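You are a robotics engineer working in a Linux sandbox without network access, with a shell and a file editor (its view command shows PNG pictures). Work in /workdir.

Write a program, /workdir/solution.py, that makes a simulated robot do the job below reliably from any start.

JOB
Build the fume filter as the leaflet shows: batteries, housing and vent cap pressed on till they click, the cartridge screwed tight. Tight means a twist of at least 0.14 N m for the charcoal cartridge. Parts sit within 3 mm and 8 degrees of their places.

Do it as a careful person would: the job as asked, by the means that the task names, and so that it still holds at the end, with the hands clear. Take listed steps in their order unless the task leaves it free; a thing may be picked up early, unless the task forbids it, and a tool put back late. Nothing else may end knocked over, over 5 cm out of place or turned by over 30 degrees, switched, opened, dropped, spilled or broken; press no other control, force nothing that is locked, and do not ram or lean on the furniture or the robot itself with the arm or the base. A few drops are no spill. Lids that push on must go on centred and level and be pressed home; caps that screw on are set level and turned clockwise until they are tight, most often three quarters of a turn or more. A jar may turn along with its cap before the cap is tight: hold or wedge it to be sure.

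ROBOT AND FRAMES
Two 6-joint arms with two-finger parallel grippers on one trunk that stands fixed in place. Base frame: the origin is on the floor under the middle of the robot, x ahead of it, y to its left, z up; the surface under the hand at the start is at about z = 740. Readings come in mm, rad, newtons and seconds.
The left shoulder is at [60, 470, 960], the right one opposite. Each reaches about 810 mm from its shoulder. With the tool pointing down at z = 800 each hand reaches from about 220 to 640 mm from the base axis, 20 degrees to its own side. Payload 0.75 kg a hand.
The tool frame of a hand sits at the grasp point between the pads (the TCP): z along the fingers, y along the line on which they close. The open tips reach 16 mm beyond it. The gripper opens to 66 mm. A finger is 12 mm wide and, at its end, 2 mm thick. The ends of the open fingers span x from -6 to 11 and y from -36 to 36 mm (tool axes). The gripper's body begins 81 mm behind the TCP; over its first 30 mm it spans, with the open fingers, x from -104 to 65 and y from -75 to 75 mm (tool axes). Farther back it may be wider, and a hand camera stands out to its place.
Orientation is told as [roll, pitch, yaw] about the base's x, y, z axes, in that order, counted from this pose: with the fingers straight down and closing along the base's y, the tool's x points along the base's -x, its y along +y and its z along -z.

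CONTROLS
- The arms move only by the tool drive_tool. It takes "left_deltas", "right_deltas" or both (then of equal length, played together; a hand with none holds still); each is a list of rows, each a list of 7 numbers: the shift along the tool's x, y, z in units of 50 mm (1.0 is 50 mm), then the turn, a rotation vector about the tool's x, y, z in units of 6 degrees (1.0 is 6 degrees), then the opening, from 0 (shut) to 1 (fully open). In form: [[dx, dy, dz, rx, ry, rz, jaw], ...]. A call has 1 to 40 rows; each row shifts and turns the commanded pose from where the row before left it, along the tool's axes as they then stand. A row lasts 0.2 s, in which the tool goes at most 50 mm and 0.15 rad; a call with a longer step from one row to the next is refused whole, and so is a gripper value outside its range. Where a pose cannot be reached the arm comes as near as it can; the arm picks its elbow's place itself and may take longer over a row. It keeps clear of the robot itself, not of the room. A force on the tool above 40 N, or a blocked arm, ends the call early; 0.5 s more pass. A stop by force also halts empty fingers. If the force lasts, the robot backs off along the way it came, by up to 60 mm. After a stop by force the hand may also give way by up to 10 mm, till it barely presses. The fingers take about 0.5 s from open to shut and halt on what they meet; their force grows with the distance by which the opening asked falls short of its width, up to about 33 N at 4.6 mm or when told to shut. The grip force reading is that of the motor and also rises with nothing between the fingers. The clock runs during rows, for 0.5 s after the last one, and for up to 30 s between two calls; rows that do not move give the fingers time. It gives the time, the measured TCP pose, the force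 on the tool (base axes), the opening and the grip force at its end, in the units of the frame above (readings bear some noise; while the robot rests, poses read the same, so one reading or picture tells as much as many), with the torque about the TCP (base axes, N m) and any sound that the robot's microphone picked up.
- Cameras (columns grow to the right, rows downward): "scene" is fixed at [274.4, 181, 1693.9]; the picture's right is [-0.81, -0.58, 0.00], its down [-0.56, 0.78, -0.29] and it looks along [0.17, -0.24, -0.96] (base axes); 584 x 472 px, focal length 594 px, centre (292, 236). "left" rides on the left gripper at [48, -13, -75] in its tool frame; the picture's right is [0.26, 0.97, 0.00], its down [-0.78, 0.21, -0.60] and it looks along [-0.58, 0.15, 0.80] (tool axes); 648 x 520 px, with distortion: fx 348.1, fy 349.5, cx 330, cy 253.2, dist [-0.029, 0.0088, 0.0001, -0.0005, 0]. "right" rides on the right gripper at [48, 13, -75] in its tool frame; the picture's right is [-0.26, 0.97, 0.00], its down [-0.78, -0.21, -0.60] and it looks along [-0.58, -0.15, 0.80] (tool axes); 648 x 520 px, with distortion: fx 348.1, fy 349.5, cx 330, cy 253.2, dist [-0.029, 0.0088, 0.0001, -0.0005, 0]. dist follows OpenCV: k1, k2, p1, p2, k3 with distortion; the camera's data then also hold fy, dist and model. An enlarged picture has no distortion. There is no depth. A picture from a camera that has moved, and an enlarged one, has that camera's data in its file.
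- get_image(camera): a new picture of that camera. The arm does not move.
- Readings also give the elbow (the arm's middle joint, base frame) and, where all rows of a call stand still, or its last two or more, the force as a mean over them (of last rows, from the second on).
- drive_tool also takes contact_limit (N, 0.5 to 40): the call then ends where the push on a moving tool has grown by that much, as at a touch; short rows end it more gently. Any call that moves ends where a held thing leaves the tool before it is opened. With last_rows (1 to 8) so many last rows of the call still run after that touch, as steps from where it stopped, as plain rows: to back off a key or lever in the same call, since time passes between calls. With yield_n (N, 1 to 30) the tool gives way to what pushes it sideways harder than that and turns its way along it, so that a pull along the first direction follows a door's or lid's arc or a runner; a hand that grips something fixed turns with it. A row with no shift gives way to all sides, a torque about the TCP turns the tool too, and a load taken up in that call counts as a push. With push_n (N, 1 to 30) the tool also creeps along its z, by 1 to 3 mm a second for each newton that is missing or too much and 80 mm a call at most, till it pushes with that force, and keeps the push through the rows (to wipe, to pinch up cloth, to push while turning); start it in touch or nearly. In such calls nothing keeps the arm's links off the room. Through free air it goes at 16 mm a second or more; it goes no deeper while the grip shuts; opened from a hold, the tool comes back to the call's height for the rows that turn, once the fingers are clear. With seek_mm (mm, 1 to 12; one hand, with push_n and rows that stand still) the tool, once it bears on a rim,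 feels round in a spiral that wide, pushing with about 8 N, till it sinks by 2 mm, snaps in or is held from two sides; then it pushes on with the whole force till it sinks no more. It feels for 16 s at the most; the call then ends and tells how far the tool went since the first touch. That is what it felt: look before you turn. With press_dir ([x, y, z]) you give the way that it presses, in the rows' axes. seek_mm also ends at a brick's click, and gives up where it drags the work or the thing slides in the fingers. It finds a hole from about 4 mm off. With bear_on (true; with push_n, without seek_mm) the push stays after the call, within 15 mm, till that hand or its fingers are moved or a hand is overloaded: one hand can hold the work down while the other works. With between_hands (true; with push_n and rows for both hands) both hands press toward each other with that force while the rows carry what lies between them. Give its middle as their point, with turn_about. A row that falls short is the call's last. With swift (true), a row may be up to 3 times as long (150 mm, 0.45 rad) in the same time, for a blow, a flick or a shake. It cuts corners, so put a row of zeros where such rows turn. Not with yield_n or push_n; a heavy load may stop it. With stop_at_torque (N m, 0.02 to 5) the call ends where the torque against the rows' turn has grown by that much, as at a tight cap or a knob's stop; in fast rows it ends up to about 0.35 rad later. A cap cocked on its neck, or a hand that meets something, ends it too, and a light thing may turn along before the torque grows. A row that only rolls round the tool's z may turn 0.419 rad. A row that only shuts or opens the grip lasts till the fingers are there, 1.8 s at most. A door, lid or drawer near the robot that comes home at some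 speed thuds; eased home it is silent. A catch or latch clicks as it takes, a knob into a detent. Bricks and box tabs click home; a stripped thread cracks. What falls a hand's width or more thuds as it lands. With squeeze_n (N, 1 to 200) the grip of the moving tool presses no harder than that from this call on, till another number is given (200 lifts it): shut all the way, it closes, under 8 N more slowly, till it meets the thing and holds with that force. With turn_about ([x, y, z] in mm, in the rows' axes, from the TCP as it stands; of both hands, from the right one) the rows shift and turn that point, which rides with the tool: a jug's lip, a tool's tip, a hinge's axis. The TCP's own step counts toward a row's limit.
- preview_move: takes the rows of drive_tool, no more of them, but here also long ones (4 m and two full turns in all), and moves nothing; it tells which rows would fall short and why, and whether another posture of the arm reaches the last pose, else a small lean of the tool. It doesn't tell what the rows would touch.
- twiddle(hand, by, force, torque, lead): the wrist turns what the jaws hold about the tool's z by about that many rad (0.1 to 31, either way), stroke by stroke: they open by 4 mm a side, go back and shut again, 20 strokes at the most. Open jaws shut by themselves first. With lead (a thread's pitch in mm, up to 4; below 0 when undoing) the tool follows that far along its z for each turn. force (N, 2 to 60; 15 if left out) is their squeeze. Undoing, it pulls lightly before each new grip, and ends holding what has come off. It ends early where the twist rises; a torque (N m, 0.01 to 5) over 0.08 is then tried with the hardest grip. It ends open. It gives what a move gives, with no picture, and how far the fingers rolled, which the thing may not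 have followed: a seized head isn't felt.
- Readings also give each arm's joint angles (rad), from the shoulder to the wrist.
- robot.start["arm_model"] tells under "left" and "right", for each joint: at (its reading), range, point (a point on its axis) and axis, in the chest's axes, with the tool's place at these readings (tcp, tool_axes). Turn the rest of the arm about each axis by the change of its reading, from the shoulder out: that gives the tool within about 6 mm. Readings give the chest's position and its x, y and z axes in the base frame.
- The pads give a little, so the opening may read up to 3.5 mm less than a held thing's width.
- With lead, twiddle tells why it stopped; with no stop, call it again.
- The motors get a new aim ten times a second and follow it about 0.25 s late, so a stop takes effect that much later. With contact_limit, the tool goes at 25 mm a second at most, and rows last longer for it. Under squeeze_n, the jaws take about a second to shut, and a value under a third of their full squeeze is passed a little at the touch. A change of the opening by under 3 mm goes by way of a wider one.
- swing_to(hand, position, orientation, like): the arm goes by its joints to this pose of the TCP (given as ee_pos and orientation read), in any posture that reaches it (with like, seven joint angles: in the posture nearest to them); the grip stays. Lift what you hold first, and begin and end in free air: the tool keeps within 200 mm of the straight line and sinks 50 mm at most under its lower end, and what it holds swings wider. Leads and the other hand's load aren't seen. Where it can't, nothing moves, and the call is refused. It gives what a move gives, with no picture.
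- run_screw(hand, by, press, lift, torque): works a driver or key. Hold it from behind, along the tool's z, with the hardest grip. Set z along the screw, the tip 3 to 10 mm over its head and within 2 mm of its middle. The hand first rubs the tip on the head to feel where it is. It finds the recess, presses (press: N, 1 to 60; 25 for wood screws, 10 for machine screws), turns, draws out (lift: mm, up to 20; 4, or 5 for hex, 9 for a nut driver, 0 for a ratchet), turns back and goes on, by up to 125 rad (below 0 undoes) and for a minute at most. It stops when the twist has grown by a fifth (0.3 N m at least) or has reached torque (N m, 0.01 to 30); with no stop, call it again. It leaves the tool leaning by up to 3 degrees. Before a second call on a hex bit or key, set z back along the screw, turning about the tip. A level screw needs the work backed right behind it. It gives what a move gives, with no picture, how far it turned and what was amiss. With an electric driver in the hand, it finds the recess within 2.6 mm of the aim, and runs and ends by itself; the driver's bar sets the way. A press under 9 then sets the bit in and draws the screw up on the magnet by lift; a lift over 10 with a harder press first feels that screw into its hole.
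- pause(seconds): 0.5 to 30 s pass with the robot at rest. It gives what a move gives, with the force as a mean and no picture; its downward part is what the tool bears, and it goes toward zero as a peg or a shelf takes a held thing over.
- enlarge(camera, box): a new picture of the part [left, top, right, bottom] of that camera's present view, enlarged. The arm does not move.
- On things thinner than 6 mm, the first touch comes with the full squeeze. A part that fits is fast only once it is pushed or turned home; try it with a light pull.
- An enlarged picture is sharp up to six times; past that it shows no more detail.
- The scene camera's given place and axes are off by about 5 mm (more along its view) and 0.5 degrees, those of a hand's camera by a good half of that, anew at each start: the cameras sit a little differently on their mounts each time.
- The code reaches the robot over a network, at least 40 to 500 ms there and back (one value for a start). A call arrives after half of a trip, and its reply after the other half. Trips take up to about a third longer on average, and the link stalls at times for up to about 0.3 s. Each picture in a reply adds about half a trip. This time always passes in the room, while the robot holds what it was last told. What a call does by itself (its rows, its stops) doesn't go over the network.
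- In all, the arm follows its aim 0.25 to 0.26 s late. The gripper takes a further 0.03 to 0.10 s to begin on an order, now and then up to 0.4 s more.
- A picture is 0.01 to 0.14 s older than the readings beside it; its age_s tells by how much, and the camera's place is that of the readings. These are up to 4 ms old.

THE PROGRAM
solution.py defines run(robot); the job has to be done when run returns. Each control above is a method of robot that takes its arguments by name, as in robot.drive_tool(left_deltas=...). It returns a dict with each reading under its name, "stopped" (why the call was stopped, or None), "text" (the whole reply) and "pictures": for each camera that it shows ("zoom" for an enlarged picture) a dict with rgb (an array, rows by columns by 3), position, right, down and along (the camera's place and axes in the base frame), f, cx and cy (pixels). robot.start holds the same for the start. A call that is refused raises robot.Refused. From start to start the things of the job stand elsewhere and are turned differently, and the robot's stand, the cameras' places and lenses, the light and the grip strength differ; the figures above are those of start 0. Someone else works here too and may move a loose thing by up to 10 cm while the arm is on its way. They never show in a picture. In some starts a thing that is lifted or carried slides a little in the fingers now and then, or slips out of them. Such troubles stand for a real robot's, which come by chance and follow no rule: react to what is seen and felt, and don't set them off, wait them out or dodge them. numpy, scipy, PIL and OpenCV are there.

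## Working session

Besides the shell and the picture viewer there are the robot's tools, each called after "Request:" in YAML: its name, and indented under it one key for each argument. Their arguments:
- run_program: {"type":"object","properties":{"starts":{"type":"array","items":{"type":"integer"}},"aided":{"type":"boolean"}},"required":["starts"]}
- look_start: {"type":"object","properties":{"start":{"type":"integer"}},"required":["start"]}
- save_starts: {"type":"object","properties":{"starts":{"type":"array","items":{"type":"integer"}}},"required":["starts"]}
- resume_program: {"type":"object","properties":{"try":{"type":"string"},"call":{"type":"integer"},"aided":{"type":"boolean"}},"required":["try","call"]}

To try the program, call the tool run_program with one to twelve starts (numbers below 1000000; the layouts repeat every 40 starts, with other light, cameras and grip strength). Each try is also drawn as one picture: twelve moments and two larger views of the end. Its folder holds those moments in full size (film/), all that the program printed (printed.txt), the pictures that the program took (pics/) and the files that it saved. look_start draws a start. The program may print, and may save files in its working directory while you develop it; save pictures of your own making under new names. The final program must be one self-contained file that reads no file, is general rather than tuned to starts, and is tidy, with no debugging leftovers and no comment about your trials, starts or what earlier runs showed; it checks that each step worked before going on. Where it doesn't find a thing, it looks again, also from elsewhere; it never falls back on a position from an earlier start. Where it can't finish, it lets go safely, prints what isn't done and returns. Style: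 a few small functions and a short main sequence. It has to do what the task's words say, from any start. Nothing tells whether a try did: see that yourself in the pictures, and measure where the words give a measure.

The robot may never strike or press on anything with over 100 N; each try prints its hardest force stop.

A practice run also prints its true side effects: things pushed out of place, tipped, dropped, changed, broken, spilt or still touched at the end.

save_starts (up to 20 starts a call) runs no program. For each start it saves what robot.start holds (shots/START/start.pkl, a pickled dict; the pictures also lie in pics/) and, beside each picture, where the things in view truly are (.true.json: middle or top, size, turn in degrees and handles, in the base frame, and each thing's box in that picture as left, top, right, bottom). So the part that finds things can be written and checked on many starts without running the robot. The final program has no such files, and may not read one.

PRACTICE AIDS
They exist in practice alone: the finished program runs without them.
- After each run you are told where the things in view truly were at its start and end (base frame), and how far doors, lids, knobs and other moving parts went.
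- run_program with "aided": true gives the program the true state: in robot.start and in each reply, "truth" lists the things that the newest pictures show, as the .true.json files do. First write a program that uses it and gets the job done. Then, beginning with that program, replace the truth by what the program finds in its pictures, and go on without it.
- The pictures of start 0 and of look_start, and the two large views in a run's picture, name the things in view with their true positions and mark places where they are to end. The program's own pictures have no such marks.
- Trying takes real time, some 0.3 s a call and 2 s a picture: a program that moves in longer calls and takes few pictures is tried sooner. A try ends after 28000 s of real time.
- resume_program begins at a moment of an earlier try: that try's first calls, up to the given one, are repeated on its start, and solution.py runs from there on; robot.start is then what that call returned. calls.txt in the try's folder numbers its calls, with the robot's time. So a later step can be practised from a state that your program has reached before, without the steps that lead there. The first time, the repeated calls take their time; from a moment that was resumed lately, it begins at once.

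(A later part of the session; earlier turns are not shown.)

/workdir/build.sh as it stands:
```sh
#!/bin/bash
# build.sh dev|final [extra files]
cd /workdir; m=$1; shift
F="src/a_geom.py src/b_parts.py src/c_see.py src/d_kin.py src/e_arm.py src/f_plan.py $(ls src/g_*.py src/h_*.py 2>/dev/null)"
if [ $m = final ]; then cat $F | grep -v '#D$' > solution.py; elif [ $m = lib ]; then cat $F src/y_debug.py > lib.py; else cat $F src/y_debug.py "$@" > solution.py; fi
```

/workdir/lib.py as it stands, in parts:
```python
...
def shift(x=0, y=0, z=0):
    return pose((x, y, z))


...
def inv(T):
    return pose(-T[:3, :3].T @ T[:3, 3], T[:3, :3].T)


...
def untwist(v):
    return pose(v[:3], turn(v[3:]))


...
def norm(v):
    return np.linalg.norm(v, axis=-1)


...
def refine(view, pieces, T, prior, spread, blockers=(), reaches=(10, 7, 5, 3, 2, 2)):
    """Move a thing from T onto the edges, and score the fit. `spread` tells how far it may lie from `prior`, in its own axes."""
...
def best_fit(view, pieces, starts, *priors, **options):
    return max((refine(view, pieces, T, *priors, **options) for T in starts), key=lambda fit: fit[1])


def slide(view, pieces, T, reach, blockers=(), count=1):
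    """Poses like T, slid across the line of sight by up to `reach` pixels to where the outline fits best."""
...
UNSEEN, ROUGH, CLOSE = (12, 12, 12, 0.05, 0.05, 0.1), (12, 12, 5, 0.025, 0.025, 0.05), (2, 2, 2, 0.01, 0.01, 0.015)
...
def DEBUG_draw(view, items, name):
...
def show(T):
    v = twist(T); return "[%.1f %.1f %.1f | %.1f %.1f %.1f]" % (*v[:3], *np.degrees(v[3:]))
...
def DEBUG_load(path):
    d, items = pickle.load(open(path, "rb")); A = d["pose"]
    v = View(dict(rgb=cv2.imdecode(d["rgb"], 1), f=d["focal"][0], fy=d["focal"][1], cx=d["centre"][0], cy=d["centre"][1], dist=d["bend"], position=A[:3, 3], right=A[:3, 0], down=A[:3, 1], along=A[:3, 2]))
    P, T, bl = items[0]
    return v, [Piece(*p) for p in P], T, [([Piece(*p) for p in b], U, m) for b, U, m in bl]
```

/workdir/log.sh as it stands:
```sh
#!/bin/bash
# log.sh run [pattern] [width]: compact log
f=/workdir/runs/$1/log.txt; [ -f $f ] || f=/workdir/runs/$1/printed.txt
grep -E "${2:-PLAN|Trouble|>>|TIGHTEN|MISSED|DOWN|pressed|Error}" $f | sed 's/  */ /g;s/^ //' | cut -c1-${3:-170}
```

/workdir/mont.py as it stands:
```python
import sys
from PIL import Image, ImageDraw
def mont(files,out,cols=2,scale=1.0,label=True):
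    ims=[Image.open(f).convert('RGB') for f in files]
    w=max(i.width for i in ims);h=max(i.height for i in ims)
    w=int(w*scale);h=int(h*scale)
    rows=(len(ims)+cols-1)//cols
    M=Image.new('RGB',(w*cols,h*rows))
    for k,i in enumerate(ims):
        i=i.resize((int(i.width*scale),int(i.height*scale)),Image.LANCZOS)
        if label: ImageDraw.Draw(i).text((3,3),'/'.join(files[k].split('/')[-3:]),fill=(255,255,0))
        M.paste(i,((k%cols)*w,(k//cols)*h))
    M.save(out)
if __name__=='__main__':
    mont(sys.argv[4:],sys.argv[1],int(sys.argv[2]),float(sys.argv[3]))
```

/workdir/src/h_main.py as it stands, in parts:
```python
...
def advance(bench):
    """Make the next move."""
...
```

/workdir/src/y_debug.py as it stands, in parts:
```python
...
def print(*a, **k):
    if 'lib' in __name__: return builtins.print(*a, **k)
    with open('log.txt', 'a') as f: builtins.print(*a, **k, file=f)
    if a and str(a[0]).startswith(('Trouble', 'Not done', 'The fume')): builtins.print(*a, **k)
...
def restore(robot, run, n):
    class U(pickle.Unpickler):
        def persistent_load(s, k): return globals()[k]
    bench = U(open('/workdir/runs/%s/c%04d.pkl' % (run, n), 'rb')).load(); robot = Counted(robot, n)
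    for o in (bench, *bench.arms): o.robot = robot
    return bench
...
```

```bash
cd /workdir; grep -n -E "PLAN|Trouble" runs/036_start6/log.txt | head -12; n=$(grep -n Trouble runs/036_start6/log.txt | head -1 | cut -d: -f1); sed -n "$((n-50)),$((n+8))p" runs/036_start6/log.txt | sed 's/  */ /g' | cut -c1-200
```

```text
12:PLAN fan 2.0L16/40(1.0,1.3) True 3
47:PLAN battery 4.1R32/40(1.1,1.0) True 35
88:PLAN battery 4.2R24/40(0.9,1.3) True 74
119:PLAN housing 1.6L8/56(1.1,1.1) True 106
182:Trouble: the left arm fell short: stopped in row 4 (left hand): the arm was blocked; the commanded pose is now the measured one
184:Trouble: the left arm fell short: stopped in row 5 (left hand): the arm was blocked; the commanded pose is now the measured one
186:Trouble: the left arm fell short: stopped in row 4 (left hand): the force on the tool passed its limit at 40 N (the readings are from after the stop); the commanded pose is now the measured one
188:Trouble: the left arm fell short: stopped in row 5 (left hand): the arm was blocked; the commanded pose is now the measured one
190:Trouble: the left arm fell short: stopped in row 5 (left hand): the arm was blocked; the commanded pose is now the measured one
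192:Trouble: the left arm fell short: stopped in row 5 (left hand): the arm was blocked; the commanded pose is now the measured one
194:Trouble: the left arm fell short: stopped in row 5 (left hand): the arm was blocked; the commanded pose is now the measured one
196:Trouble: the left arm fell short: stopped in row 4 (left hand): the force on the tool passed its limit at 40 N (the readings are from after the stop); the commanded pose is now the measured one
 vantage [-26.3 80.0 -7.5 | 0.0 0.1 -0.2]
 #59 held housing 0.90 change [-0.1 -0.1 0.0 | -0.1 0.1 -0.0] width 55.0
 #60 sight chassis 0.71 moved [0.1 -0.1 0.0 | 0.0 0.0 0.0] slack [0.8 0.8 -0.9 | -2.7 1.9 4.3]
 check [-0.8 0.6 -1.8 | 0.4 0.1 -0.6]
 #61 held housing 0.91 change [0.1 0.0 -0.0 | 0.0 -0.0 -0.0] width 55.0
 line_up [1.3 -0.4 16.3 | 0.1 -0.1 0.1]
 #62 held housing 0.91 change [0.0 0.0 -0.0 | 0.0 -0.0 -0.0] width 55.0
 line_up [0.6 -0.8 16.0 | -0.0 0.0 0.2]
 #63 held housing 0.91 change [-0.0 -0.0 0.0 | 0.0 0.0 0.0] width 55.0
 line_up [0.8 0.3 13.5 | -0.0 -0.2 0.1]
 #64 held housing 0.93 change [-0.1 0.0 0.0 | 0.0 0.3 0.0] width 55.0
 DOWN housing [0.1 -0.4 1.4 | -0.0 0.0 -0.1] [-1.9, 2.7, 4.2]
 pressed 33 [-1.8, 2.9, 27.6]
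 MISSED
 #65 held housing 0.92 change [0.0 0.1 0.4 | 0.6 -0.2 0.0] width 55.0
 line_up [-3.2 5.1 1.8 | 1.6 0.8 -0.1]
 #66 held housing 0.94 change [0.0 0.1 -0.0 | 0.1 -0.0 0.0] width 55.0
 line_up [-1.4 5.3 1.7 | 1.3 0.8 0.2]
 #67 held housing 0.94 change [0.0 0.0 -0.0 | 0.0 0.0 0.0] width 55.0
 line_up [-1.6 4.5 1.8 | 1.2 0.9 -0.2]
 #68 held housing 0.93 change [0.0 0.0 -0.0 | 0.0 -0.0 0.0] width 55.0
 line_up [-3.6 3.0 1.9 | 1.1 0.5 -0.1]
 #69 held housing 0.93 change [0.0 0.0 -0.0 | 0.0 -0.0 -0.0] width 55.0
 line_up [-2.6 1.0 5.2 | 0.7 0.6 -0.0]
 #70 held housing 0.93 change [-0.0 0.0 -0.0 | -0.0 0.0 0.0] width 55.0
 line_up [-2.2 2.5 3.3 | 0.9 0.5 -0.1]
 #71 held housing 0.93 change [-0.0 0.0 -0.0 | 0.0 0.0 0.0] width 55.0
 line_up [-2.1 3.4 3.4 | 0.7 0.7 0.1]
 #72 held housing 0.94 change [0.0 -0.0 0.0 | -0.0 -0.0 -0.0] width 55.0
 DOWN housing [2.5 -1.8 3.9 | -0.6 -0.6 -0.2] [2.1, -3.1, -5.6]
 pressed 33 [3.5, -5.1, 14.0]
 MISSED
 #73 held housing 0.91 change [0.0 0.1 0.5 | 0.7 -0.1 0.0] width 55.1
 line_up [-2.1 5.2 6.2 | 1.8 0.4 0.3]
 #74 held housing 0.93 change [0.0 0.1 -0.0 | 0.1 0.0 0.0] width 55.1
 line_up [-1.8 3.6 5.3 | 1.0 0.5 0.1]
 #75 held housing 0.93 change [0.0 0.0 -0.0 | 0.0 0.0 0.0] width 55.0
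 line_up [-1.1 2.8 5.8 | 0.8 0.3 -0.1]
 #76 held housing 0.93 change [0.0 0.0 -0.0 | 0.0 0.0 0.0] width 55.0
 line_up [-1.9 1.6 6.5 | 0.5 0.6 0.1]
 #77 held housing 0.93 change [0.0 0.0 -0.0 | 0.0 -0.0 0.0] width 55.0
 line_up [-2.4 3.4 5.4 | 0.7 0.5 -0.2]
 #78 held housing 0.93 change [0.0 -0.0 -0.0 | -0.0 -0.0 -0.0] width 55.0
 line_up [-0.1 1.0 9.8 | 0.5 0.2 -0.1]
 #79 held housing 0.93 change [0.0 0.0 -0.0 | -0.0 0.0 0.0] width 55.0
 line_up [-1.1 1.1 9.6 | 0.4 0.4 -0.0]
 #80 held housing 0.94 change [0.0 0.0 -0.0 | -0.0 0.0 0.0] width 55.0
 DOWN housing [3.9 -1.5 10.2 | -0.7 -0.5 -0.1] [3.6, -6.7, -10.3]
 MISSED
 >> 324.2 left ['stopped in row 4 (left hand): the arm was blocked; the commanded pose is now the measured one']
Trouble: the left arm fell short: stopped in row 4 (left hand): the arm was blocked; the commanded pose is now the measured one
 >> 328.5 left ['stopped in row 5 (left hand): the arm was blocked; the commanded pose is now the measured one']
Trouble: the left arm fell short: stopped in row 5 (left hand): the arm was blocked; the commanded pose is now the measured one
 >> 332.7 left ['stopped in row 4 (left hand): the force on the tool passed its limit at 40 N (the readings are from after the stop); the commanded pose is now the measured one']
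Trouble: the left arm fell short: stopped in row 4 (left hand): the force on the tool passed its limit at 40 N (the readings are from after the stop); the commanded pose is now the measured one
 >> 336.9 left ['stopped in row 5 (left hand): the arm was blocked; the commanded pose is now the measured one']
Trouble: the left arm fell short: stopped in row 5 (left hand): the arm was blocked; the commanded pose is now the measured one
 >> 341.2 left ['stopped in row 5 (left hand): the arm was blocked; the commanded pose is now the measured one']
Trouble: the left arm fell short: stopped in row 5 (left hand): the arm was blocked; the commanded pose is now the measured one
```

```bash
cd /workdir; ./log.sh 036_start15 "PLAN|Trouble|>>|MISSED|DOWN|check|set down" 150 | head -70
```

```text
PLAN chassis 6.3L24/47(1.0,1.5)[481,13>406,43] False 3
PLAN fan 0.7L8/40(1.9,1.2) True 22
DOWN fan [-1.4 -0.2 1.6 | -0.1 0.6 0.2] [-7.8, 8.4, 3.3]
PLAN battery 1.4L16/40(1.0,1.5) True 52
DOWN battery [0.8 0.2 2.9 | 0.2 -0.4 0.2] [-3.2, 4.9, 8.0]
>> 150.9 left ['heard: snap']
PLAN battery 2.9L16/40(1.5,1.1) True 83
#33Trouble: the battery is not where it was
PLAN battery 1.4L16/40(1.9,1.1) True 89
DOWN battery [0.8 0.1 3.9 | -0.2 -0.2 -0.1] [1.6, -1.1, 6.1]
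>> 239.6 left ['heard: snap']
PLAN housing 1.0L8/56(1.4,1.2) True 128
check [0.2 -0.9 -0.9 | 0.2 -0.1 -0.1]
DOWN housing [-0.0 0.3 1.4 | 0.3 -0.1 -0.1] [-5.0, 6.2, 3.7]
>> 318.0 left ['heard: snap']
PLAN cartridge 5.5R16/50(1.3,1.7)[519,-135>290,-25] False 174
set down [1.9 -1.7 1.4 | -0.1 -0.5 -0.1] [0.3, -1.0, 9.6]
PLAN cartridge 1.8L0/50(1.0,1.0) True 198
check [3.4 -3.8 6.7 | -2.5 0.3 0.0]
DOWN cartridge [1.8 -0.5 10.8 | 0.0 -0.8 0.7] [5.1, -6.1, 7.8]
MISSED
DOWN cartridge [2.4 -0.2 10.0 | 0.1 0.2 -0.6] [3.5, -3.1, 5.8]
MISSED
DOWN cartridge [4.1 1.3 10.3 | -0.2 -1.0 0.8] [-2.2, 1.0, 5.0]
MISSED
DOWN cartridge [-1.5 -4.0 8.5 | -0.1 0.2 -0.3] [0.5, -0.5, 8.3]
MISSED
DOWN cartridge [4.1 -3.0 10.3 | 0.1 -0.5 -1.6] [0.3, -3.1, 6.6]
MISSED
DOWN cartridge [0.5 2.6 10.3 | -0.1 0.2 2.4] [-1.0, 3.1, 7.2]
MISSED
Trouble: the cartridge does not go in
set down [3.0 1.3 3.0 | 0.1 -0.7 0.0] [-1.2, 2.7, 9.8]
PLAN cartridge 1.7L0/50(1.0,1.1) True 296
check [6.3 -6.1 15.1 | -4.6 -0.1 -0.2]
Trouble: the cartridge is not in the hand
set down [1.9 0.4 4.0 | 0.0 -0.6 -0.1] [-3.1, 8.1, 8.4]
PLAN cartridge 1.3L0/50(1.0,1.1) True 344
check [4.1 -5.9 15.0 | -4.7 -1.0 -0.5]
Trouble: the cartridge is not in the hand
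set down [4.3 1.2 9.4 | 0.1 -0.8 0.0] [-2.1, 5.1, 18.8]
Trouble: something lies where the cartridge was to stand
set down [5.7 -4.1 10.2 | -0.9 -0.9 0.0] [-6.0, 10.2, 15.4]
Trouble: something lies where the cartridge was to stand
set down [4.8 -0.6 9.1 | 0.0 -1.0 0.1] [-1.6, 4.5, 14.6]
Trouble: something lies where the cartridge was to stand
set down [4.3 -2.0 9.1 | -0.6 -0.8 0.3] [-4.3, 7.3, 17.5]
Trouble: something lies where the cartridge was to stand
set down [3.8 -1.6 8.3 | 0.1 -0.9 0.1] [-6.3, 12.1, 13.6]
PLAN cartridge 1.2L0/50(1.0,1.2) True 431
check [3.2 -2.2 9.4 | -4.9 -1.8 -0.4]
DOWN cartridge [4.7 0.0 12.6 | -0.2 -1.2 -0.2] [3.4, -2.8, 7.9]
MISSED
DOWN cartridge [1.2 0.3 8.3 | -0.1 0.8 0.3] [-3.4, 4.0, 6.5]
MISSED
DOWN cartridge [2.7 1.4 8.4 | -0.3 0.5 0.9] [2.8, -3.2, 6.9]
MISSED
DOWN cartridge [0.2 -0.1 8.2 | 0.1 -0.9 1.0] [-1.1, 2.1, 7.7]
MISSED
Trouble: the cartridge is not in the hand
set down [1.2 -0.1 0.1 | 0.0 -0.5 0.2] [2.3, -3.8, 10.0]
PLAN cartridge 0.9L0/50(1.1,1.2) True 532
check [2.9 -6.7 15.0 | -4.9 -1.5 -1.2]
Trouble: the cartridge is not in the hand
set down [1.0 0.6 4.3 | -0.0 -0.9 -0.0] [-4.4, 7.9, 5.8]
PLAN cartridge 0.6L0/50(1.3,1.2) True 576
check [3.7 -2.3 10.7 | -5.0 -2.1 -0.4]
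DOWN cartridge [4.7 0.9 12.5 | 0.1 -0.7 -0.9] [3.5, -3.4, 7.7]
MISSED
DOWN cartridge [2.2 0.7 12.6 | 0.1 -0.0 0.2] [-1.0, 2.1, 8.6]
```

```bash
cd /workdir; grep -n ">>" runs/036_start6/log.txt | head -8 | cut -c1-200; sed -n 119,133p runs/036_start6/log.txt | sed 's/  */ /g' | cut -c1-160; ls runs/036_start6 | grep -v -E '^(d|e|z)[0-9]' | head -20; sed -n 128,152p runs/036_start6/calls.txt | cut -c1-200
```

```text
79:      >> 124.1 right ['heard: snap']
111:      >> 182.0 right ['heard: snap']
181:      >> 324.2 left ['stopped in row 4 (left hand): the arm was blocked; the commanded pose is now the measured one']
183:      >> 328.5 left ['stopped in row 5 (left hand): the arm was blocked; the commanded pose is now the measured one']
185:      >> 332.7 left ['stopped in row 4 (left hand): the force on the tool passed its limit at 40 N (the readings are from after the stop); the commanded pose is now the measured one']
187:      >> 336.9 left ['stopped in row 5 (left hand): the arm was blocked; the commanded pose is now the measured one']
189:      >> 341.2 left ['stopped in row 5 (left hand): the arm was blocked; the commanded pose is now the measured one']
191:      >> 345.5 left ['stopped in row 5 (left hand): the arm was blocked; the commanded pose is now the measured one']
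PLAN housing 1.6L8/56(1.1,1.1) True 106
 #51 sight chassis 0.70 moved [0.9 0.2 0.0 | 0.0 0.0 0.0] slack [1.0 0.6 -2.0 | -2.2 2.3 3.6]
 #52 sight chassis 0.67 moved [0.3 -0.8 0.0 | 0.0 0.0 0.0] slack [1.0 0.6 -2.0 | -2.3 1.9 3.8]
 #53 sight chassis 0.68 moved [-0.1 0.2 0.0 | 0.0 0.0 0.0] slack [1.0 0.6 -2.1 | -2.3 2.0 3.7]
 #54 sight housing 1.00 moved [-0.8 0.1 0.0 | 0.0 0.0 0.0] slack [1.5 1.7 1.0 | -3.0 0.4 4.1]
 #55 sight housing 1.00 moved [-0.2 -0.1 0.0 | 0.0 0.0 0.0] slack [1.5 1.7 0.8 | -3.0 0.3 4.1]
 reach housing 37 [-0.6 -0.1 1.0 | 0.0 -0.1 0.3]
 #56 sight housing 0.97 moved [-0.2 0.2 0.0 | 0.0 0.0 0.0] slack [1.5 1.7 0.6 | -2.7 0.5 4.3]
 reach housing 0 [0.1 -1.3 -4.1 | -0.8 -0.0 0.3]
 #57 sight housing 0.98 moved [-0.2 0.2 0.0 | 0.0 0.0 0.0] slack [1.5 1.7 0.5 | -2.8 0.5 4.3]
 reach housing 0 [0.4 -1.1 -1.5 | -0.1 -0.1 -0.1]
 gripped 55.0 26.2
 #58 held housing 0.93 change [-0.0 0.1 -0.0 | 0.0 -0.0 0.1] width 55.0
 vantage [-26.3 80.0 -7.5 | 0.0 0.1 -0.2]
 #59 held housing 0.90 change [-0.1 -0.1 0.0 | -0.1 0.1 -0.0] width 55.0
c0003.pkl
c0035.pkl
c0074.pkl
c0106.pkl
calls.txt
film
film.png
log.txt
pics
printed.txt
solution.py
128 239.7 s get_image
129 243.1 s drive_tool
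130 244.7 s drive_tool
131 246.5 s drive_tool
132 246.8 s get_image
133 248.8 s drive_tool
134 249.1 s get_image
135 251.0 s drive_tool
136 251.4 s get_image
137 254.1 s drive_tool
138 254.4 s get_image
139 255.9 s drive_tool
140 257.1 s drive_tool
141 258.3 s drive_tool
142 259.5 s drive_tool
143 260.7 s drive_tool
144 261.9 s drive_tool
145 263.2 s drive_tool
146 264.4 s drive_tool
147 265.6 s drive_tool
148 266.8 s drive_tool
149 268.0 s drive_tool
150 270.0 s drive_tool
151 271.9 s drive_tool
152 272.2 s get_image
```

```bash
cd /workdir; n=$(grep -n "PLAN cartridge 1.8L0" runs/036_start15/log.txt | head -1 | cut -d: -f1); sed -n "$((n-2)),$((n+36))p" runs/036_start15/log.txt | sed 's/  */ /g' | cut -c1-200
```

```text
 found dust filter 1.49 [354.9 123.4 740.0 | 0.0 0.0 0.7] 0
 found cartridge 1.48 [290.4 -23.6 740.0 | 0.0 0.0 2.7] 2
PLAN cartridge 1.8L0/50(1.0,1.0) True 198
 #76 sight chassis 0.72 moved [-1.7 -3.0 0.0 | 0.0 0.0 0.0] slack [-8.0 3.0 5.5 | 4.0 0.8 -1.4]
 #77 sight chassis 0.38 moved [0.5 6.5 0.0 | 0.0 0.0 0.0] slack [-8.0 3.0 2.0 | 2.4 0.8 -1.2]
 #78 sight chassis 0.57 moved [0.1 -0.2 0.0 | 0.0 0.0 0.0] slack [-8.0 3.0 0.8 | 2.4 0.8 -1.3]
 #79 sight cartridge 0.78 moved [-1.2 -1.4 0.0 | 0.0 0.0 0.7] slack [-6.2 5.1 -2.6 | 0.1 1.1 -1.4]
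 #80 sight cartridge 0.77 moved [-0.3 -0.1 0.0 | 0.0 0.0 0.0] slack [-6.2 5.1 -2.3 | 0.2 1.3 -1.4]
 reach cartridge 38 [0.8 1.1 -0.6 | -0.0 -0.1 -0.2]
 #81 sight cartridge 0.80 moved [-0.3 -0.1 0.0 | 0.0 0.0 0.0] slack [-6.2 5.1 -1.5 | 0.2 1.4 -1.4]
 reach cartridge 0 [-1.5 1.0 2.6 | 0.2 0.2 -0.1]
 #82 sight cartridge 0.77 moved [0.3 -0.6 0.0 | 0.0 0.0 0.1] slack [-6.2 5.1 -2.0 | 0.3 1.4 -1.4]
 reach cartridge 0 [1.1 0.6 2.5 | 0.1 -0.4 0.2]
 #83 sight cartridge 0.79 moved [-0.2 0.5 0.0 | 0.0 0.0 0.0] slack [-6.2 5.1 -2.1 | 0.3 1.3 -1.4]
 reach cartridge 0 [-0.5 -0.7 -1.4 | -0.0 0.1 0.1]
 gripped 48.8 32.5
 #84 held cartridge 0.66 change [0.0 -0.0 0.0 | -0.0 0.0 -0.5] width 48.8
 vantage [-24.7 -80.3 -11.7 | -0.0 0.0 -0.1]
 #85 held cartridge 0.72 change [0.0 -0.0 -0.0 | 0.0 0.0 -0.2] width 48.8
 #86 sight chassis 0.70 moved [1.6 0.4 0.0 | 0.0 0.0 0.0] slack [-5.6 3.2 -2.4 | -0.0 1.4 -1.4]
 check [3.4 -3.8 6.7 | -2.5 0.3 0.0]
 #87 held cartridge 0.75 change [-0.0 0.0 0.0 | -0.0 -0.0 0.8] width 48.8
 line_up [1.2 0.6 11.2 | -0.1 -0.1 0.8]
 #88 held cartridge 0.75 change [-0.0 -0.0 0.0 | -0.0 0.0 0.3] width 48.8
 line_up [-0.5 -0.1 11.1 | -0.1 0.2 0.4]
 #89 held cartridge 0.41 change [-0.8 -0.4 1.0 | -0.0 -0.0 0.6] width 49.3
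 DOWN cartridge [1.8 -0.5 10.8 | 0.0 -0.8 0.7] [5.1, -6.1, 7.8]
 MISSED
 #90 held cartridge 0.45 change [-0.1 0.0 0.1 | -0.0 0.5 -0.5] width 49.3
 line_up [0.8 -0.2 19.7 | -0.0 0.2 -0.3]
 #91 held cartridge 0.46 change [-0.1 0.0 -0.0 | -0.0 0.2 0.2] width 49.3
 line_up [-0.1 -0.7 13.0 | -0.1 0.0 -0.0]
 #92 held cartridge 0.44 change [-0.7 -0.1 0.4 | -0.0 1.1 -0.5] width 49.3
 DOWN cartridge [2.4 -0.2 10.0 | 0.1 0.2 -0.6] [3.5, -3.1, 5.8]
 MISSED
 #93 held cartridge 0.48 change [0.1 0.0 0.1 | 0.0 0.2 -0.9] width 49.3
 line_up [0.4 -0.9 12.9 | 0.0 0.2 -0.7]
 #94 held cartridge 0.71 change [-1.3 0.1 -0.6 | -0.3 4.1 0.2] width 49.3
 line_up [-0.4 -1.0 10.8 | -0.3 4.1 0.1]
```

```bash
cd /workdir; python mont.py m.png 2 0.8 runs/036_start15/d076* runs/036_start15/d077* runs/036_start15/d078* runs/036_start15/d086*; cat > x2.py <<'E'


def run(robot):
    bench = restore(robot, '036_start6', 106)
    r = bench.robot; inner = r.r
    class Spy:
        def __getattr__(s, k):
            f = getattr(inner, k)
            def g(**kw):
                out = f(**kw)
                if r.n > 134: print('RAW', r.n, k, [l for l in out['text'].split('\n') if not l.startswith(('right', 'chest', 'left_j', 'left j', 'left_el', 'left_or', 'left_wr', 'left_gr'))])
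                if r.n > 150: raise SystemExit
                return out
            return g
    r.r = Spy()
    try: advance(bench)
    except SystemExit: pass
E
./build.sh dev x2.py
```

```text
(no output)
```

View /workdir/m.png

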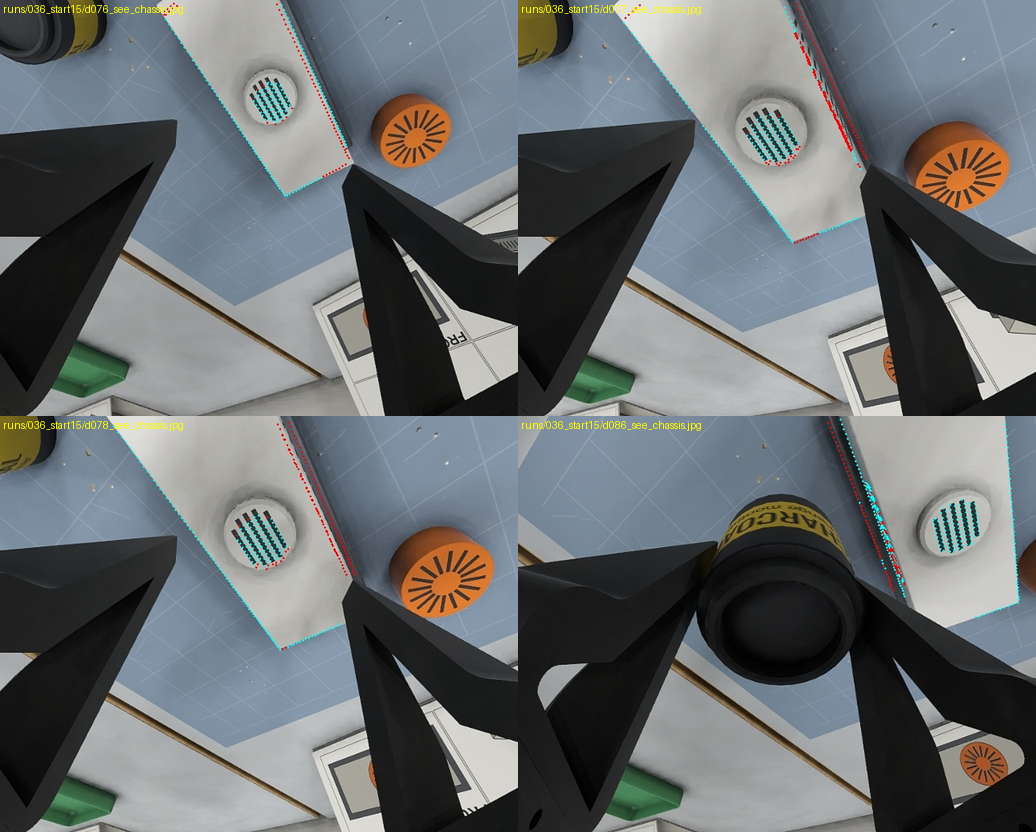

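Request:
resume_program:
  try: "036_start6"
  call: 106
  aided: true

```text
start 6: the program ran to its end; ended at 259 s after 34 calls; force stops 0; side effects: none; picture: runs/037_start6/film.png
truly, at the start (base frame, mm): filter chassis middle [389.0, 25.0, 750.0], turned 3.0 degrees; filter fan middle [525.0, 80.0, 750.0], turned 37.0 degrees; dust filter middle [374.0, 204.0, 750.0], turned -128.0 degrees; battery pack middle [450.0, -179.0, 751.0], turned 152.0 degrees; battery pack middle [531.0, -21.0, 751.0], turned 67.0 degrees; filter housing middle [549.0, 215.0, 760.0], turned -111.0 degrees; charcoal cartridge middle [339.0, -145.0, 768.0], turned 31.0 degrees; vent cap middle [443.0, -103.0, 752.0], turned -98.0 degrees; locating cone middle [338.0, 337.0, 748.0], turned 90.0 degrees; pouring gate middle [430.0, 353.0, 749.0], turned -70.0 degrees; locating cone middle [350.0, 391.0, 748.0], turned 90.0 degrees; printed tram middle [438.0, 425.0, 751.0], turned -98.0 degrees; locating cone middle [338.0, 445.0, 748.0], turned 90.0 degrees; parting bed middle [533.0, 405.0, 751.0], turned -87.0 degrees; filter leaflet middle [757.0, 46.0, 873.0], turned -83.0 degrees
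truly, at the end (base frame, mm): filter chassis middle [389.0, 25.0, 750.0], turned 2.0 degrees; filter fan middle [389.0, 25.0, 761.0], turned 2.0 degrees; dust filter middle [374.0, 204.0, 750.0], turned -128.0 degrees; battery pack middle [434.0, 27.0, 763.0], turned 3.0 degrees; battery pack middle [344.0, 23.0, 762.0], turned 3.0 degrees; filter housing middle [389.0, 25.0, 771.0], turned 3.0 degrees; charcoal cartridge middle [339.0, -145.0, 768.0], turned 31.0 degrees; vent cap middle [443.0, -103.0, 752.0], turned -98.0 degrees; scrap tray middle [496.0, -555.0, 753.0], turned 0.0 degrees; locating cone middle [338.0, 337.0, 748.0], turned 90.0 degrees; pouring gate middle [430.0, 353.0, 749.0], turned -70.0 degrees; filter leaflet middle [757.0, 46.0, 873.0], turned -83.0 degrees; thumb nut middle [436.0, -765.0, 794.0], turned -90.0 degrees; locating cone middle [350.0, 391.0, 748.0], turned 90.0 degrees; printed tram middle [438.0, 425.0, 751.0], turned -98.0 degrees; parting bed middle [533.0, 405.0, 751.0], turned -87.0 degrees
```

```bash
cd /workdir; grep -E "RAW|DOWN|pressed|>>" runs/037_start6/log.txt | cut -c1-330; tail -3 runs/037_start6/calls.txt; grep -h -B3 -A1 "heard: snap" runs/036_start*/log.txt | grep -E "DOWN|heard|pressed|TIPS" | sed 's/  */ /g' | cut -c1-120 | head -60
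```

```text
RAW 135 drive_tool ['clock: 251.8', 'left_ee_pos: [393.3, 25.2, 779.8]', 'left_contact_force: [-3.9, 3.9, 5.2]', 'left_mean force: [-3.36, 4.93, 4.77]']
RAW 136 get_image ['taken']
    DOWN housing [-0.2 -0.6 1.2 | -0.0 0.0 -0.0] [-3.9, 3.9, 5.2]
RAW 137 drive_tool ['clock: 253.6', 'left_ee_pos: [393.5, 25.3, 778.8]', 'left_contact_force: [1.7, -4.3, 11.4]', 'heard: snap']
      >> 253.6 left ['heard: snap']
    pressed 3 [1.7, -4.3, 11.4]
RAW 138 drive_tool ['clock: 255.2', 'left_ee_pos: [393.4, 25.2, 778.9]', 'left_contact_force: [-5.6, 8.3, -4.8]', 'left_mean force: [-5.58, 8.14, -4.28]']
RAW 139 drive_tool ['clock: 256.8', 'left_ee_pos: [395.4, 23.1, 782.1]', 'left_contact_force: [-2.6, 5.9, 0.0]', 'left_mean force: [-3.86, 6.18, -1.32]']
RAW 140 drive_tool ['clock: 259.1', 'left_ee_pos: [395.3, 22.0, 828.8]', 'left_contact_force: [-0.3, 0.1, -1.0]']
138 255.2 s drive_tool
139 256.8 s drive_tool
140 259.1 s drive_tool
 DOWN battery [0.9 -0.0 3.7 | 0.2 -0.4 0.1] [-7.3, -5.4, 6.4]
 >> 173.0 right ['heard: snap']
 pressed 9 [0.1, -0.1, 8.7]
 DOWN battery [0.6 -0.1 2.5 | 0.1 -0.6 0.2] [-9.2, -8.2, 11.1]
 >> 226.9 right ['heard: snap']
 pressed 6 [-5.9, -5.6, 12.5]
 DOWN housing [0.8 0.2 1.3 | -0.2 -0.1 -0.1] [-0.3, -1.4, 4.9]
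 >> 332.5 right ['heard: snap']
 pressed 3 [-5.1, -4.6, 9.0]
 TIPS [1.4, 1.3, 7.7] True
 >> 834.3 right ['heard: snap']
 pressed 9 [-3.2, -3.7, 10.9]
 DOWN battery [0.8 0.2 2.9 | 0.2 -0.4 0.2] [-3.2, 4.9, 8.0]
 >> 150.9 left ['heard: snap']
 pressed 6 [-3.0, 6.4, 8.2]
 DOWN battery [0.8 0.1 3.9 | -0.2 -0.2 -0.1] [1.6, -1.1, 6.1]
 >> 239.6 left ['heard: snap']
 pressed 12 [8.4, -8.7, 12.7]
 DOWN housing [-0.0 0.3 1.4 | 0.3 -0.1 -0.1] [-5.0, 6.2, 3.7]
 >> 318.0 left ['heard: snap']
 pressed 6 [1.5, -3.5, 13.1]
 DOWN battery [0.9 0.3 3.0 | 0.2 -0.4 -0.0] [-2.6, 3.7, 8.4]
 >> 177.4 left ['heard: snap']
 pressed 9 [0.0, -0.7, 11.2]
 DOWN battery [0.7 0.1 3.7 | 0.0 -0.4 0.2] [-7.2, 8.2, 7.8]
 >> 233.9 left ['heard: snap']
 pressed 9 [-0.8, -1.0, 10.5]
 DOWN housing [0.4 -0.4 4.2 | -0.2 2.9 -0.1] [-4.1, 3.5, 8.0]
 >> 306.2 left ['heard: snap']
 pressed 6 [-2.9, 3.9, 10.4]
 TIPS [-0.8, -0.4, 7.4] True
 >> 681.6 left ['heard: snap']
 pressed 3 [-2.0, 3.5, 7.9]
 DOWN battery [0.7 0.1 3.6 | 0.4 -0.5 -0.0] [-8.2, 7.5, 7.4]
 >> 171.7 left ['heard: snap']
 pressed 9 [-1.3, 2.5, 13.3]
 DOWN battery [0.6 0.2 2.6 | -0.1 -0.1 -0.5] [-5.3, 4.6, 8.6]
 >> 261.7 left ['heard: snap']
 pressed 6 [-4.3, 2.9, 13.6]
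 DOWN housing [-0.3 -0.1 2.3 | -0.1 0.7 -0.0] [-4.3, 3.1, 2.5]
 >> 329.6 left ['heard: snap']
 pressed 6 [-3.2, 3.1, 5.6]
 TIPS [0.0, 1.2, 4.3] True
 >> 648.4 left ['heard: snap']
 pressed 3 [0.9, -1.2, 9.6]
 DOWN battery [0.6 -0.2 3.6 | -0.1 -0.4 0.2] [-7.7, -10.7, 7.6]
 >> 124.1 right ['heard: snap']
 pressed 6 [-4.1, -7.3, 9.4]
 DOWN battery [-0.3 -0.0 5.0 | 0.3 -0.2 -0.0] [-3.4, -6.0, 8.8]
 >> 182.0 right ['heard: snap']
 pressed 9 [-1.8, -1.7, 11.5]
 DOWN battery [1.4 -0.3 3.3 | -0.0 -0.3 -0.1] [-4.5, -4.8, 7.0]
 >> 121.2 right ['heard: snap']
 pressed 6 [1.5, 3.4, 8.3]
 DOWN battery [-0.4 0.0 2.2 | 0.0 0.3 -0.1] [0.4, 0.2, 8.2]
 >> 219.7 right ['heard: snap']
 pressed 3 [0.0, 1.0, 8.7]
 DOWN housing [-2.6 -2.0 2.8 | -0.7 1.4 -0.2] [-3.2, 7.6, 4.1]
 >> 349.6 left ['heard: snap']
 pressed 12 [-1.8, -2.0, 11.7]
```

```bash
cd /workdir; ./log.sh 036_start12 "PLAN|Trouble|>>|MISSED|DOWN|check|TIPS" 150; grep -h -B2 "Trouble: the chassis" runs/036_start12/log.txt | sed 's/  */ /g' | cut -c1-160
```

```text
PLAN chassis 3.0R16/47(1.2,1.5)[501,-87>486,-147] False 3
PLAN fan 3.8L8/40(1.5,1.2)[447,158>290,-25] False 18
PLAN fan 0.5R8/40(1.5,1.4) True 39
DOWN fan [-2.0 0.3 2.3 | 0.1 2.3 0.1] [0.3, 0.4, 5.8]
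PLAN battery 1.1R16/40(1.8,1.3) True 69
DOWN battery [0.9 -0.0 3.7 | 0.2 -0.4 0.1] [-7.3, -5.4, 6.4]
>> 173.0 right ['heard: snap']
PLAN battery 6.2R40/40(0.8,2.0) True 101
DOWN battery [0.6 -0.1 2.5 | 0.1 -0.6 0.2] [-9.2, -8.2, 11.1]
>> 226.9 right ['heard: snap']
PLAN housing 4.9L16/32(1.1,1.2)[582,155>340,-50] False 133
PLAN housing 0.5R8/56(1.5,1.3) True 157
check [-0.8 1.6 -0.5 | -0.1 0.4 -0.4]
DOWN housing [0.8 0.2 1.3 | -0.2 -0.1 -0.1] [-0.3, -1.4, 4.9]
>> 332.5 right ['heard: snap']
PLAN cartridge 3.6L8/50(1.7,1.3)[375,96>290,-25] False 195
PLAN cartridge 0.4R0/50(1.4,1.2) True 215
check [1.2 -0.4 2.3 | 0.6 -0.4 -0.0]
DOWN cartridge [-0.2 0.2 6.3 | -0.3 0.4 0.8] [1.0, 0.7, 6.8]
#110Trouble: the chassis is not where it was
#114Trouble: the chassis is not where it was
#118Trouble: the chassis is not where it was
PLAN dust filter 0.8R16/34(1.2,1.5) True 395
DOWN dust filter [0.7 0.1 -0.0 | 0.3 -0.1 -0.1] [2.1, 2.1, 4.2]
PLAN vent cap 0.1R8/50(2.2,1.3) True 435
DOWN vent cap [0.1 0.1 0.1 | 0.0 -0.2 0.2] [3.0, 1.2, 6.4]
TIPS [1.4, 1.3, 7.7] True
>> 834.3 right ['heard: snap']
 centre [-0.2 0.7 0.4 | 0.1 -0.1 0.0]
 0.05 0.08 0.04 0.08 0.08 0.06 0.14 0.07 0.26 0.24 0.18 stroke [5.3, 5.2, 6.0] 49.4
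 #110Trouble: the chassis is not where it was
--
 reach chassis 0 [0.1 -0.5 -0.5 | -0.2 -0.0 0.0]
 0.22 0.16 0.10 0.23 0.24 0.17 stroke [-5.9, -6.5, -0.3] 49.3
 #114Trouble: the chassis is not where it was
--
 reach chassis 0 [-0.0 -1.3 -1.2 | -0.1 -0.1 0.1]
 0.19 0.15 0.10 0.24 0.25 0.13 0.30 0.40 0.23 stroke [1.3, -0.2, -1.3] 49.4
 #118Trouble: the chassis is not where it was
```

```bash
cd /workdir
./build.sh lib; cat > hop1.py <<'E'
import sys, glob, time, os
from lib import *
def hop(view, P, T, prior, spread, bl):
    best = refine(view, P, T, prior, spread, bl, (2,2))
    first = best
    for _ in range(3):
        moves = [shift(s*4,0) for s in (1,-1)] + [shift(0,s*4) for s in (1,-1)] + [shift(0,0,s*6) for s in (1,-1)]
        new = best_fit(view, P, [best[0] @ m for m in moves], prior, spread, bl, reaches=(5,3,2,2))
        if new[1] < best[1] + 0.01: break
        best = new
    return first, best
for run in sys.argv[1:]:
    n = 0; t0 = time.time()
    for f in sorted(glob.glob('runs/%s/d*_see_chassis.jpg' % run)):
        k = os.path.basename(f)[1:4]
        view, P, T, bl = DEBUG_load('runs/%s/e%s.pkl' % (run, k))
        a, b = hop(view, P, T, T, UNSEEN, bl); n += 1
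        d = inv(a[0]) @ b[0]
        if b[1] > a[1] + 0.03 and (norm(d[:3,3]) > 1.5): print(run, k, len(P), '%.2f > %.2f' % (a[1], b[1]), show(d))
    print(run, n, '%.1f s each' % ((time.time()-t0)/n))
E
(OMP_NUM_THREADS=1 timeout 550 python hop1.py 036_start15 036_start9 > tmp/h1.txt &  OMP_NUM_THREADS=1 timeout 550 python hop1.py 036_start12 036_start16 036_start18 > tmp/h2.txt; wait); cat tmp/h1.txt tmp/h2.txt
```

```text
036_start15 077 48 0.53 > 0.79 [3.0 -2.2 2.9 | -1.5 0.9 0.4]
036_start15 114 48 0.69 > 0.72 [2.1 0.0 0.0 | 0.1 1.2 0.5]
036_start15 129 48 0.42 > 0.64 [4.6 -1.0 8.7 | 5.9 -0.6 -0.2]
036_start15 151 48 0.41 > 0.70 [1.7 4.4 2.3 | 5.6 -1.1 -0.3]
036_start15 152 48 0.52 > 0.70 [1.9 5.5 2.0 | 6.8 -1.5 0.1]
036_start15 189 48 0.43 > 0.65 [5.4 -2.3 10.2 | 5.0 -1.3 -0.5]
036_start15 203 48 0.40 > 0.69 [2.8 4.2 2.5 | 5.5 -1.3 -0.3]
036_start15 204 48 0.51 > 0.73 [2.2 5.6 3.6 | 7.2 -1.5 0.4]
036_start15 239 48 0.40 > 0.71 [4.0 0.6 7.4 | 7.4 -2.0 -0.8]
036_start15 57 0.4 s each
036_start9 49 0.3 s each
036_start12 094 52 0.35 > 0.67 [1.2 -0.4 2.7 | -0.1 0.1 -2.2]
036_start12 102 52 0.29 > 0.34 [1.5 0.3 0.4 | 1.5 0.7 0.2]
036_start12 110 52 0.80 > 0.86 [2.0 0.0 -0.4 | -0.1 0.1 -0.4]
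036_start12 118 52 0.14 > 0.78 [-0.1 -4.0 0.3 | -1.9 -0.3 -7.0]
036_start12 65 0.4 s each
036_start16 45 0.4 s each
036_start18 55 0.3 s each
```

```bash
cd /workdir; cat > hop2.py <<'E'
import sys
from lib import *
rng = np.random.default_rng(0)
for k in sys.argv[2:]:
    view, P, T, bl = DEBUG_load('runs/%s/e%s.pkl' % (sys.argv[1], k))
    res = []
    for i in range(120):
        S = T @ untwist(rng.normal(size=6) * (4, 4, 4, .05, .03, .02))
        S = (slide(view, P, S, 24, bl) + [S])[0]
        res.append(refine(view, P, S, T, (30,30,30,.2,.2,.2), bl, (7,5,3,2,2)))
    res.sort(key=lambda r: -r[1]); print(k)
    for r in res[:3] + res[5:50:8]: print('   %.2f' % r[1], show(inv(T) @ r[0]), 'tilt seen', show(view.pose @ r[0]))
    import os; os.chdir('tmp'); DEBUG_draw(view, [(P, res[0][0], bl)], 'best' + k); os.chdir('..')
E
rm -f tmp/d0*.jpg; python hop2.py 036_start15 076 078 151; python mont.py m.png 2 1.0 tmp/d00*best0*.jpg
```

```text
076
   0.83 [4.7 -4.5 8.5 | -4.6 0.1 0.0] tilt seen [409.8 52.9 739.5 | -0.7 -1.0 171.6]
   0.83 [4.7 -4.5 8.5 | -4.6 0.1 0.0] tilt seen [409.8 52.9 739.5 | -0.7 -1.0 171.6]
   0.83 [4.7 -4.5 8.5 | -4.6 0.1 0.0] tilt seen [409.8 52.9 739.5 | -0.7 -1.0 171.6]
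   0.83 [4.7 -4.5 8.5 | -4.6 0.1 0.0] tilt seen [409.8 52.9 739.5 | -0.7 -1.0 171.6]
   0.83 [4.7 -4.5 8.5 | -4.6 0.1 0.0] tilt seen [409.8 52.9 739.5 | -0.7 -1.0 171.6]
   0.74 [0.0 0.0 0.1 | 0.1 0.1 0.0] tilt seen [413.8 47.2 731.4 | -0.2 6.0 171.5]
   0.74 [0.0 0.0 0.1 | 0.1 0.1 0.0] tilt seen [413.8 47.2 731.4 | -0.2 6.0 171.5]
   0.74 [-0.0 0.0 0.1 | 0.1 0.1 0.0] tilt seen [413.8 47.2 731.4 | -0.1 6.0 171.5]
   0.73 [-0.0 0.0 0.1 | 0.1 0.1 0.0] tilt seen [413.8 47.2 731.4 | -0.2 6.0 171.5]
  #1078
   0.85 [2.6 5.8 2.9 | 11.9 0.2 0.1] tilt seen [406.2 41.7 744.1 | 1.1 17.8 170.4]
   0.73 [4.0 -3.3 5.0 | -2.6 0.0 -0.0] tilt seen [406.2 50.8 746.2 | -0.3 -3.9 171.1]
   0.73 [4.0 -3.3 5.0 | -2.6 0.0 -0.0] tilt seen [406.2 50.8 746.2 | -0.3 -3.9 171.1]
   0.73 [4.0 -3.3 5.0 | -2.6 0.0 -0.0] tilt seen [406.2 50.8 746.2 | -0.3 -3.9 171.1]
   0.73 [4.0 -3.3 4.9 | -2.6 0.0 -0.0] tilt seen [406.2 50.8 746.2 | -0.3 -3.9 171.1]
   0.73 [4.0 -3.3 4.9 | -2.6 0.0 -0.0] tilt seen [406.2 50.8 746.2 | -0.3 -3.9 171.1]
   0.73 [4.0 -3.3 4.9 | -2.6 0.0 -0.0] tilt seen [406.2 50.8 746.2 | -0.3 -3.9 171.1]
   0.73 [4.0 -3.3 4.9 | -2.6 0.0 -0.0] tilt seen [406.2 50.8 746.2 | -0.3 -3.9 171.1]
   0.73 [4.0 -3.3 5.0 | -2.6 0.0 -0.0] tilt seen [406.2 50.8 746.2 | -0.3 -3.9 171.1]
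  #2151
   0.80 [4.7 -2.7 7.5 | -5.9 -2.4 -1.0] tilt seen [404.2 54.0 751.1 | 2.8 -9.2 169.9]
   0.80 [4.7 -2.7 7.5 | -5.8 -2.4 -1.0] tilt seen [404.2 54.0 751.1 | 2.8 -9.1 169.9]
   0.80 [4.7 -2.7 7.5 | -5.9 -2.4 -1.0] tilt seen [404.2 54.0 751.1 | 2.8 -9.2 169.9]
   0.79 [4.7 -2.7 7.5 | -5.9 -2.4 -1.0] tilt seen [404.2 54.0 751.1 | 2.8 -9.2 169.9]
   0.79 [4.7 -2.7 7.5 | -5.9 -2.4 -1.0] tilt seen [404.2 54.0 751.1 | 2.8 -9.2 169.9]
   0.79 [4.7 -2.7 7.5 | -5.9 -2.4 -1.0] tilt seen [404.2 54.0 751.1 | 2.8 -9.2 169.9]
   0.79 [4.7 -2.6 7.4 | -5.8 -2.4 -1.0] tilt seen [404.2 53.9 751.0 | 2.8 -9.1 169.9]
   0.73 [3.3 4.7 4.9 | 6.7 -2.2 -0.6] tilt seen [404.4 46.4 748.4 | 4.0 9.5 170.2]
   0.70 [2.5 6.0 3.5 | 7.8 0.8 0.5] tilt seen [405.1 45.0 747.1 | -0.4 11.6 171.2]
  #3
```

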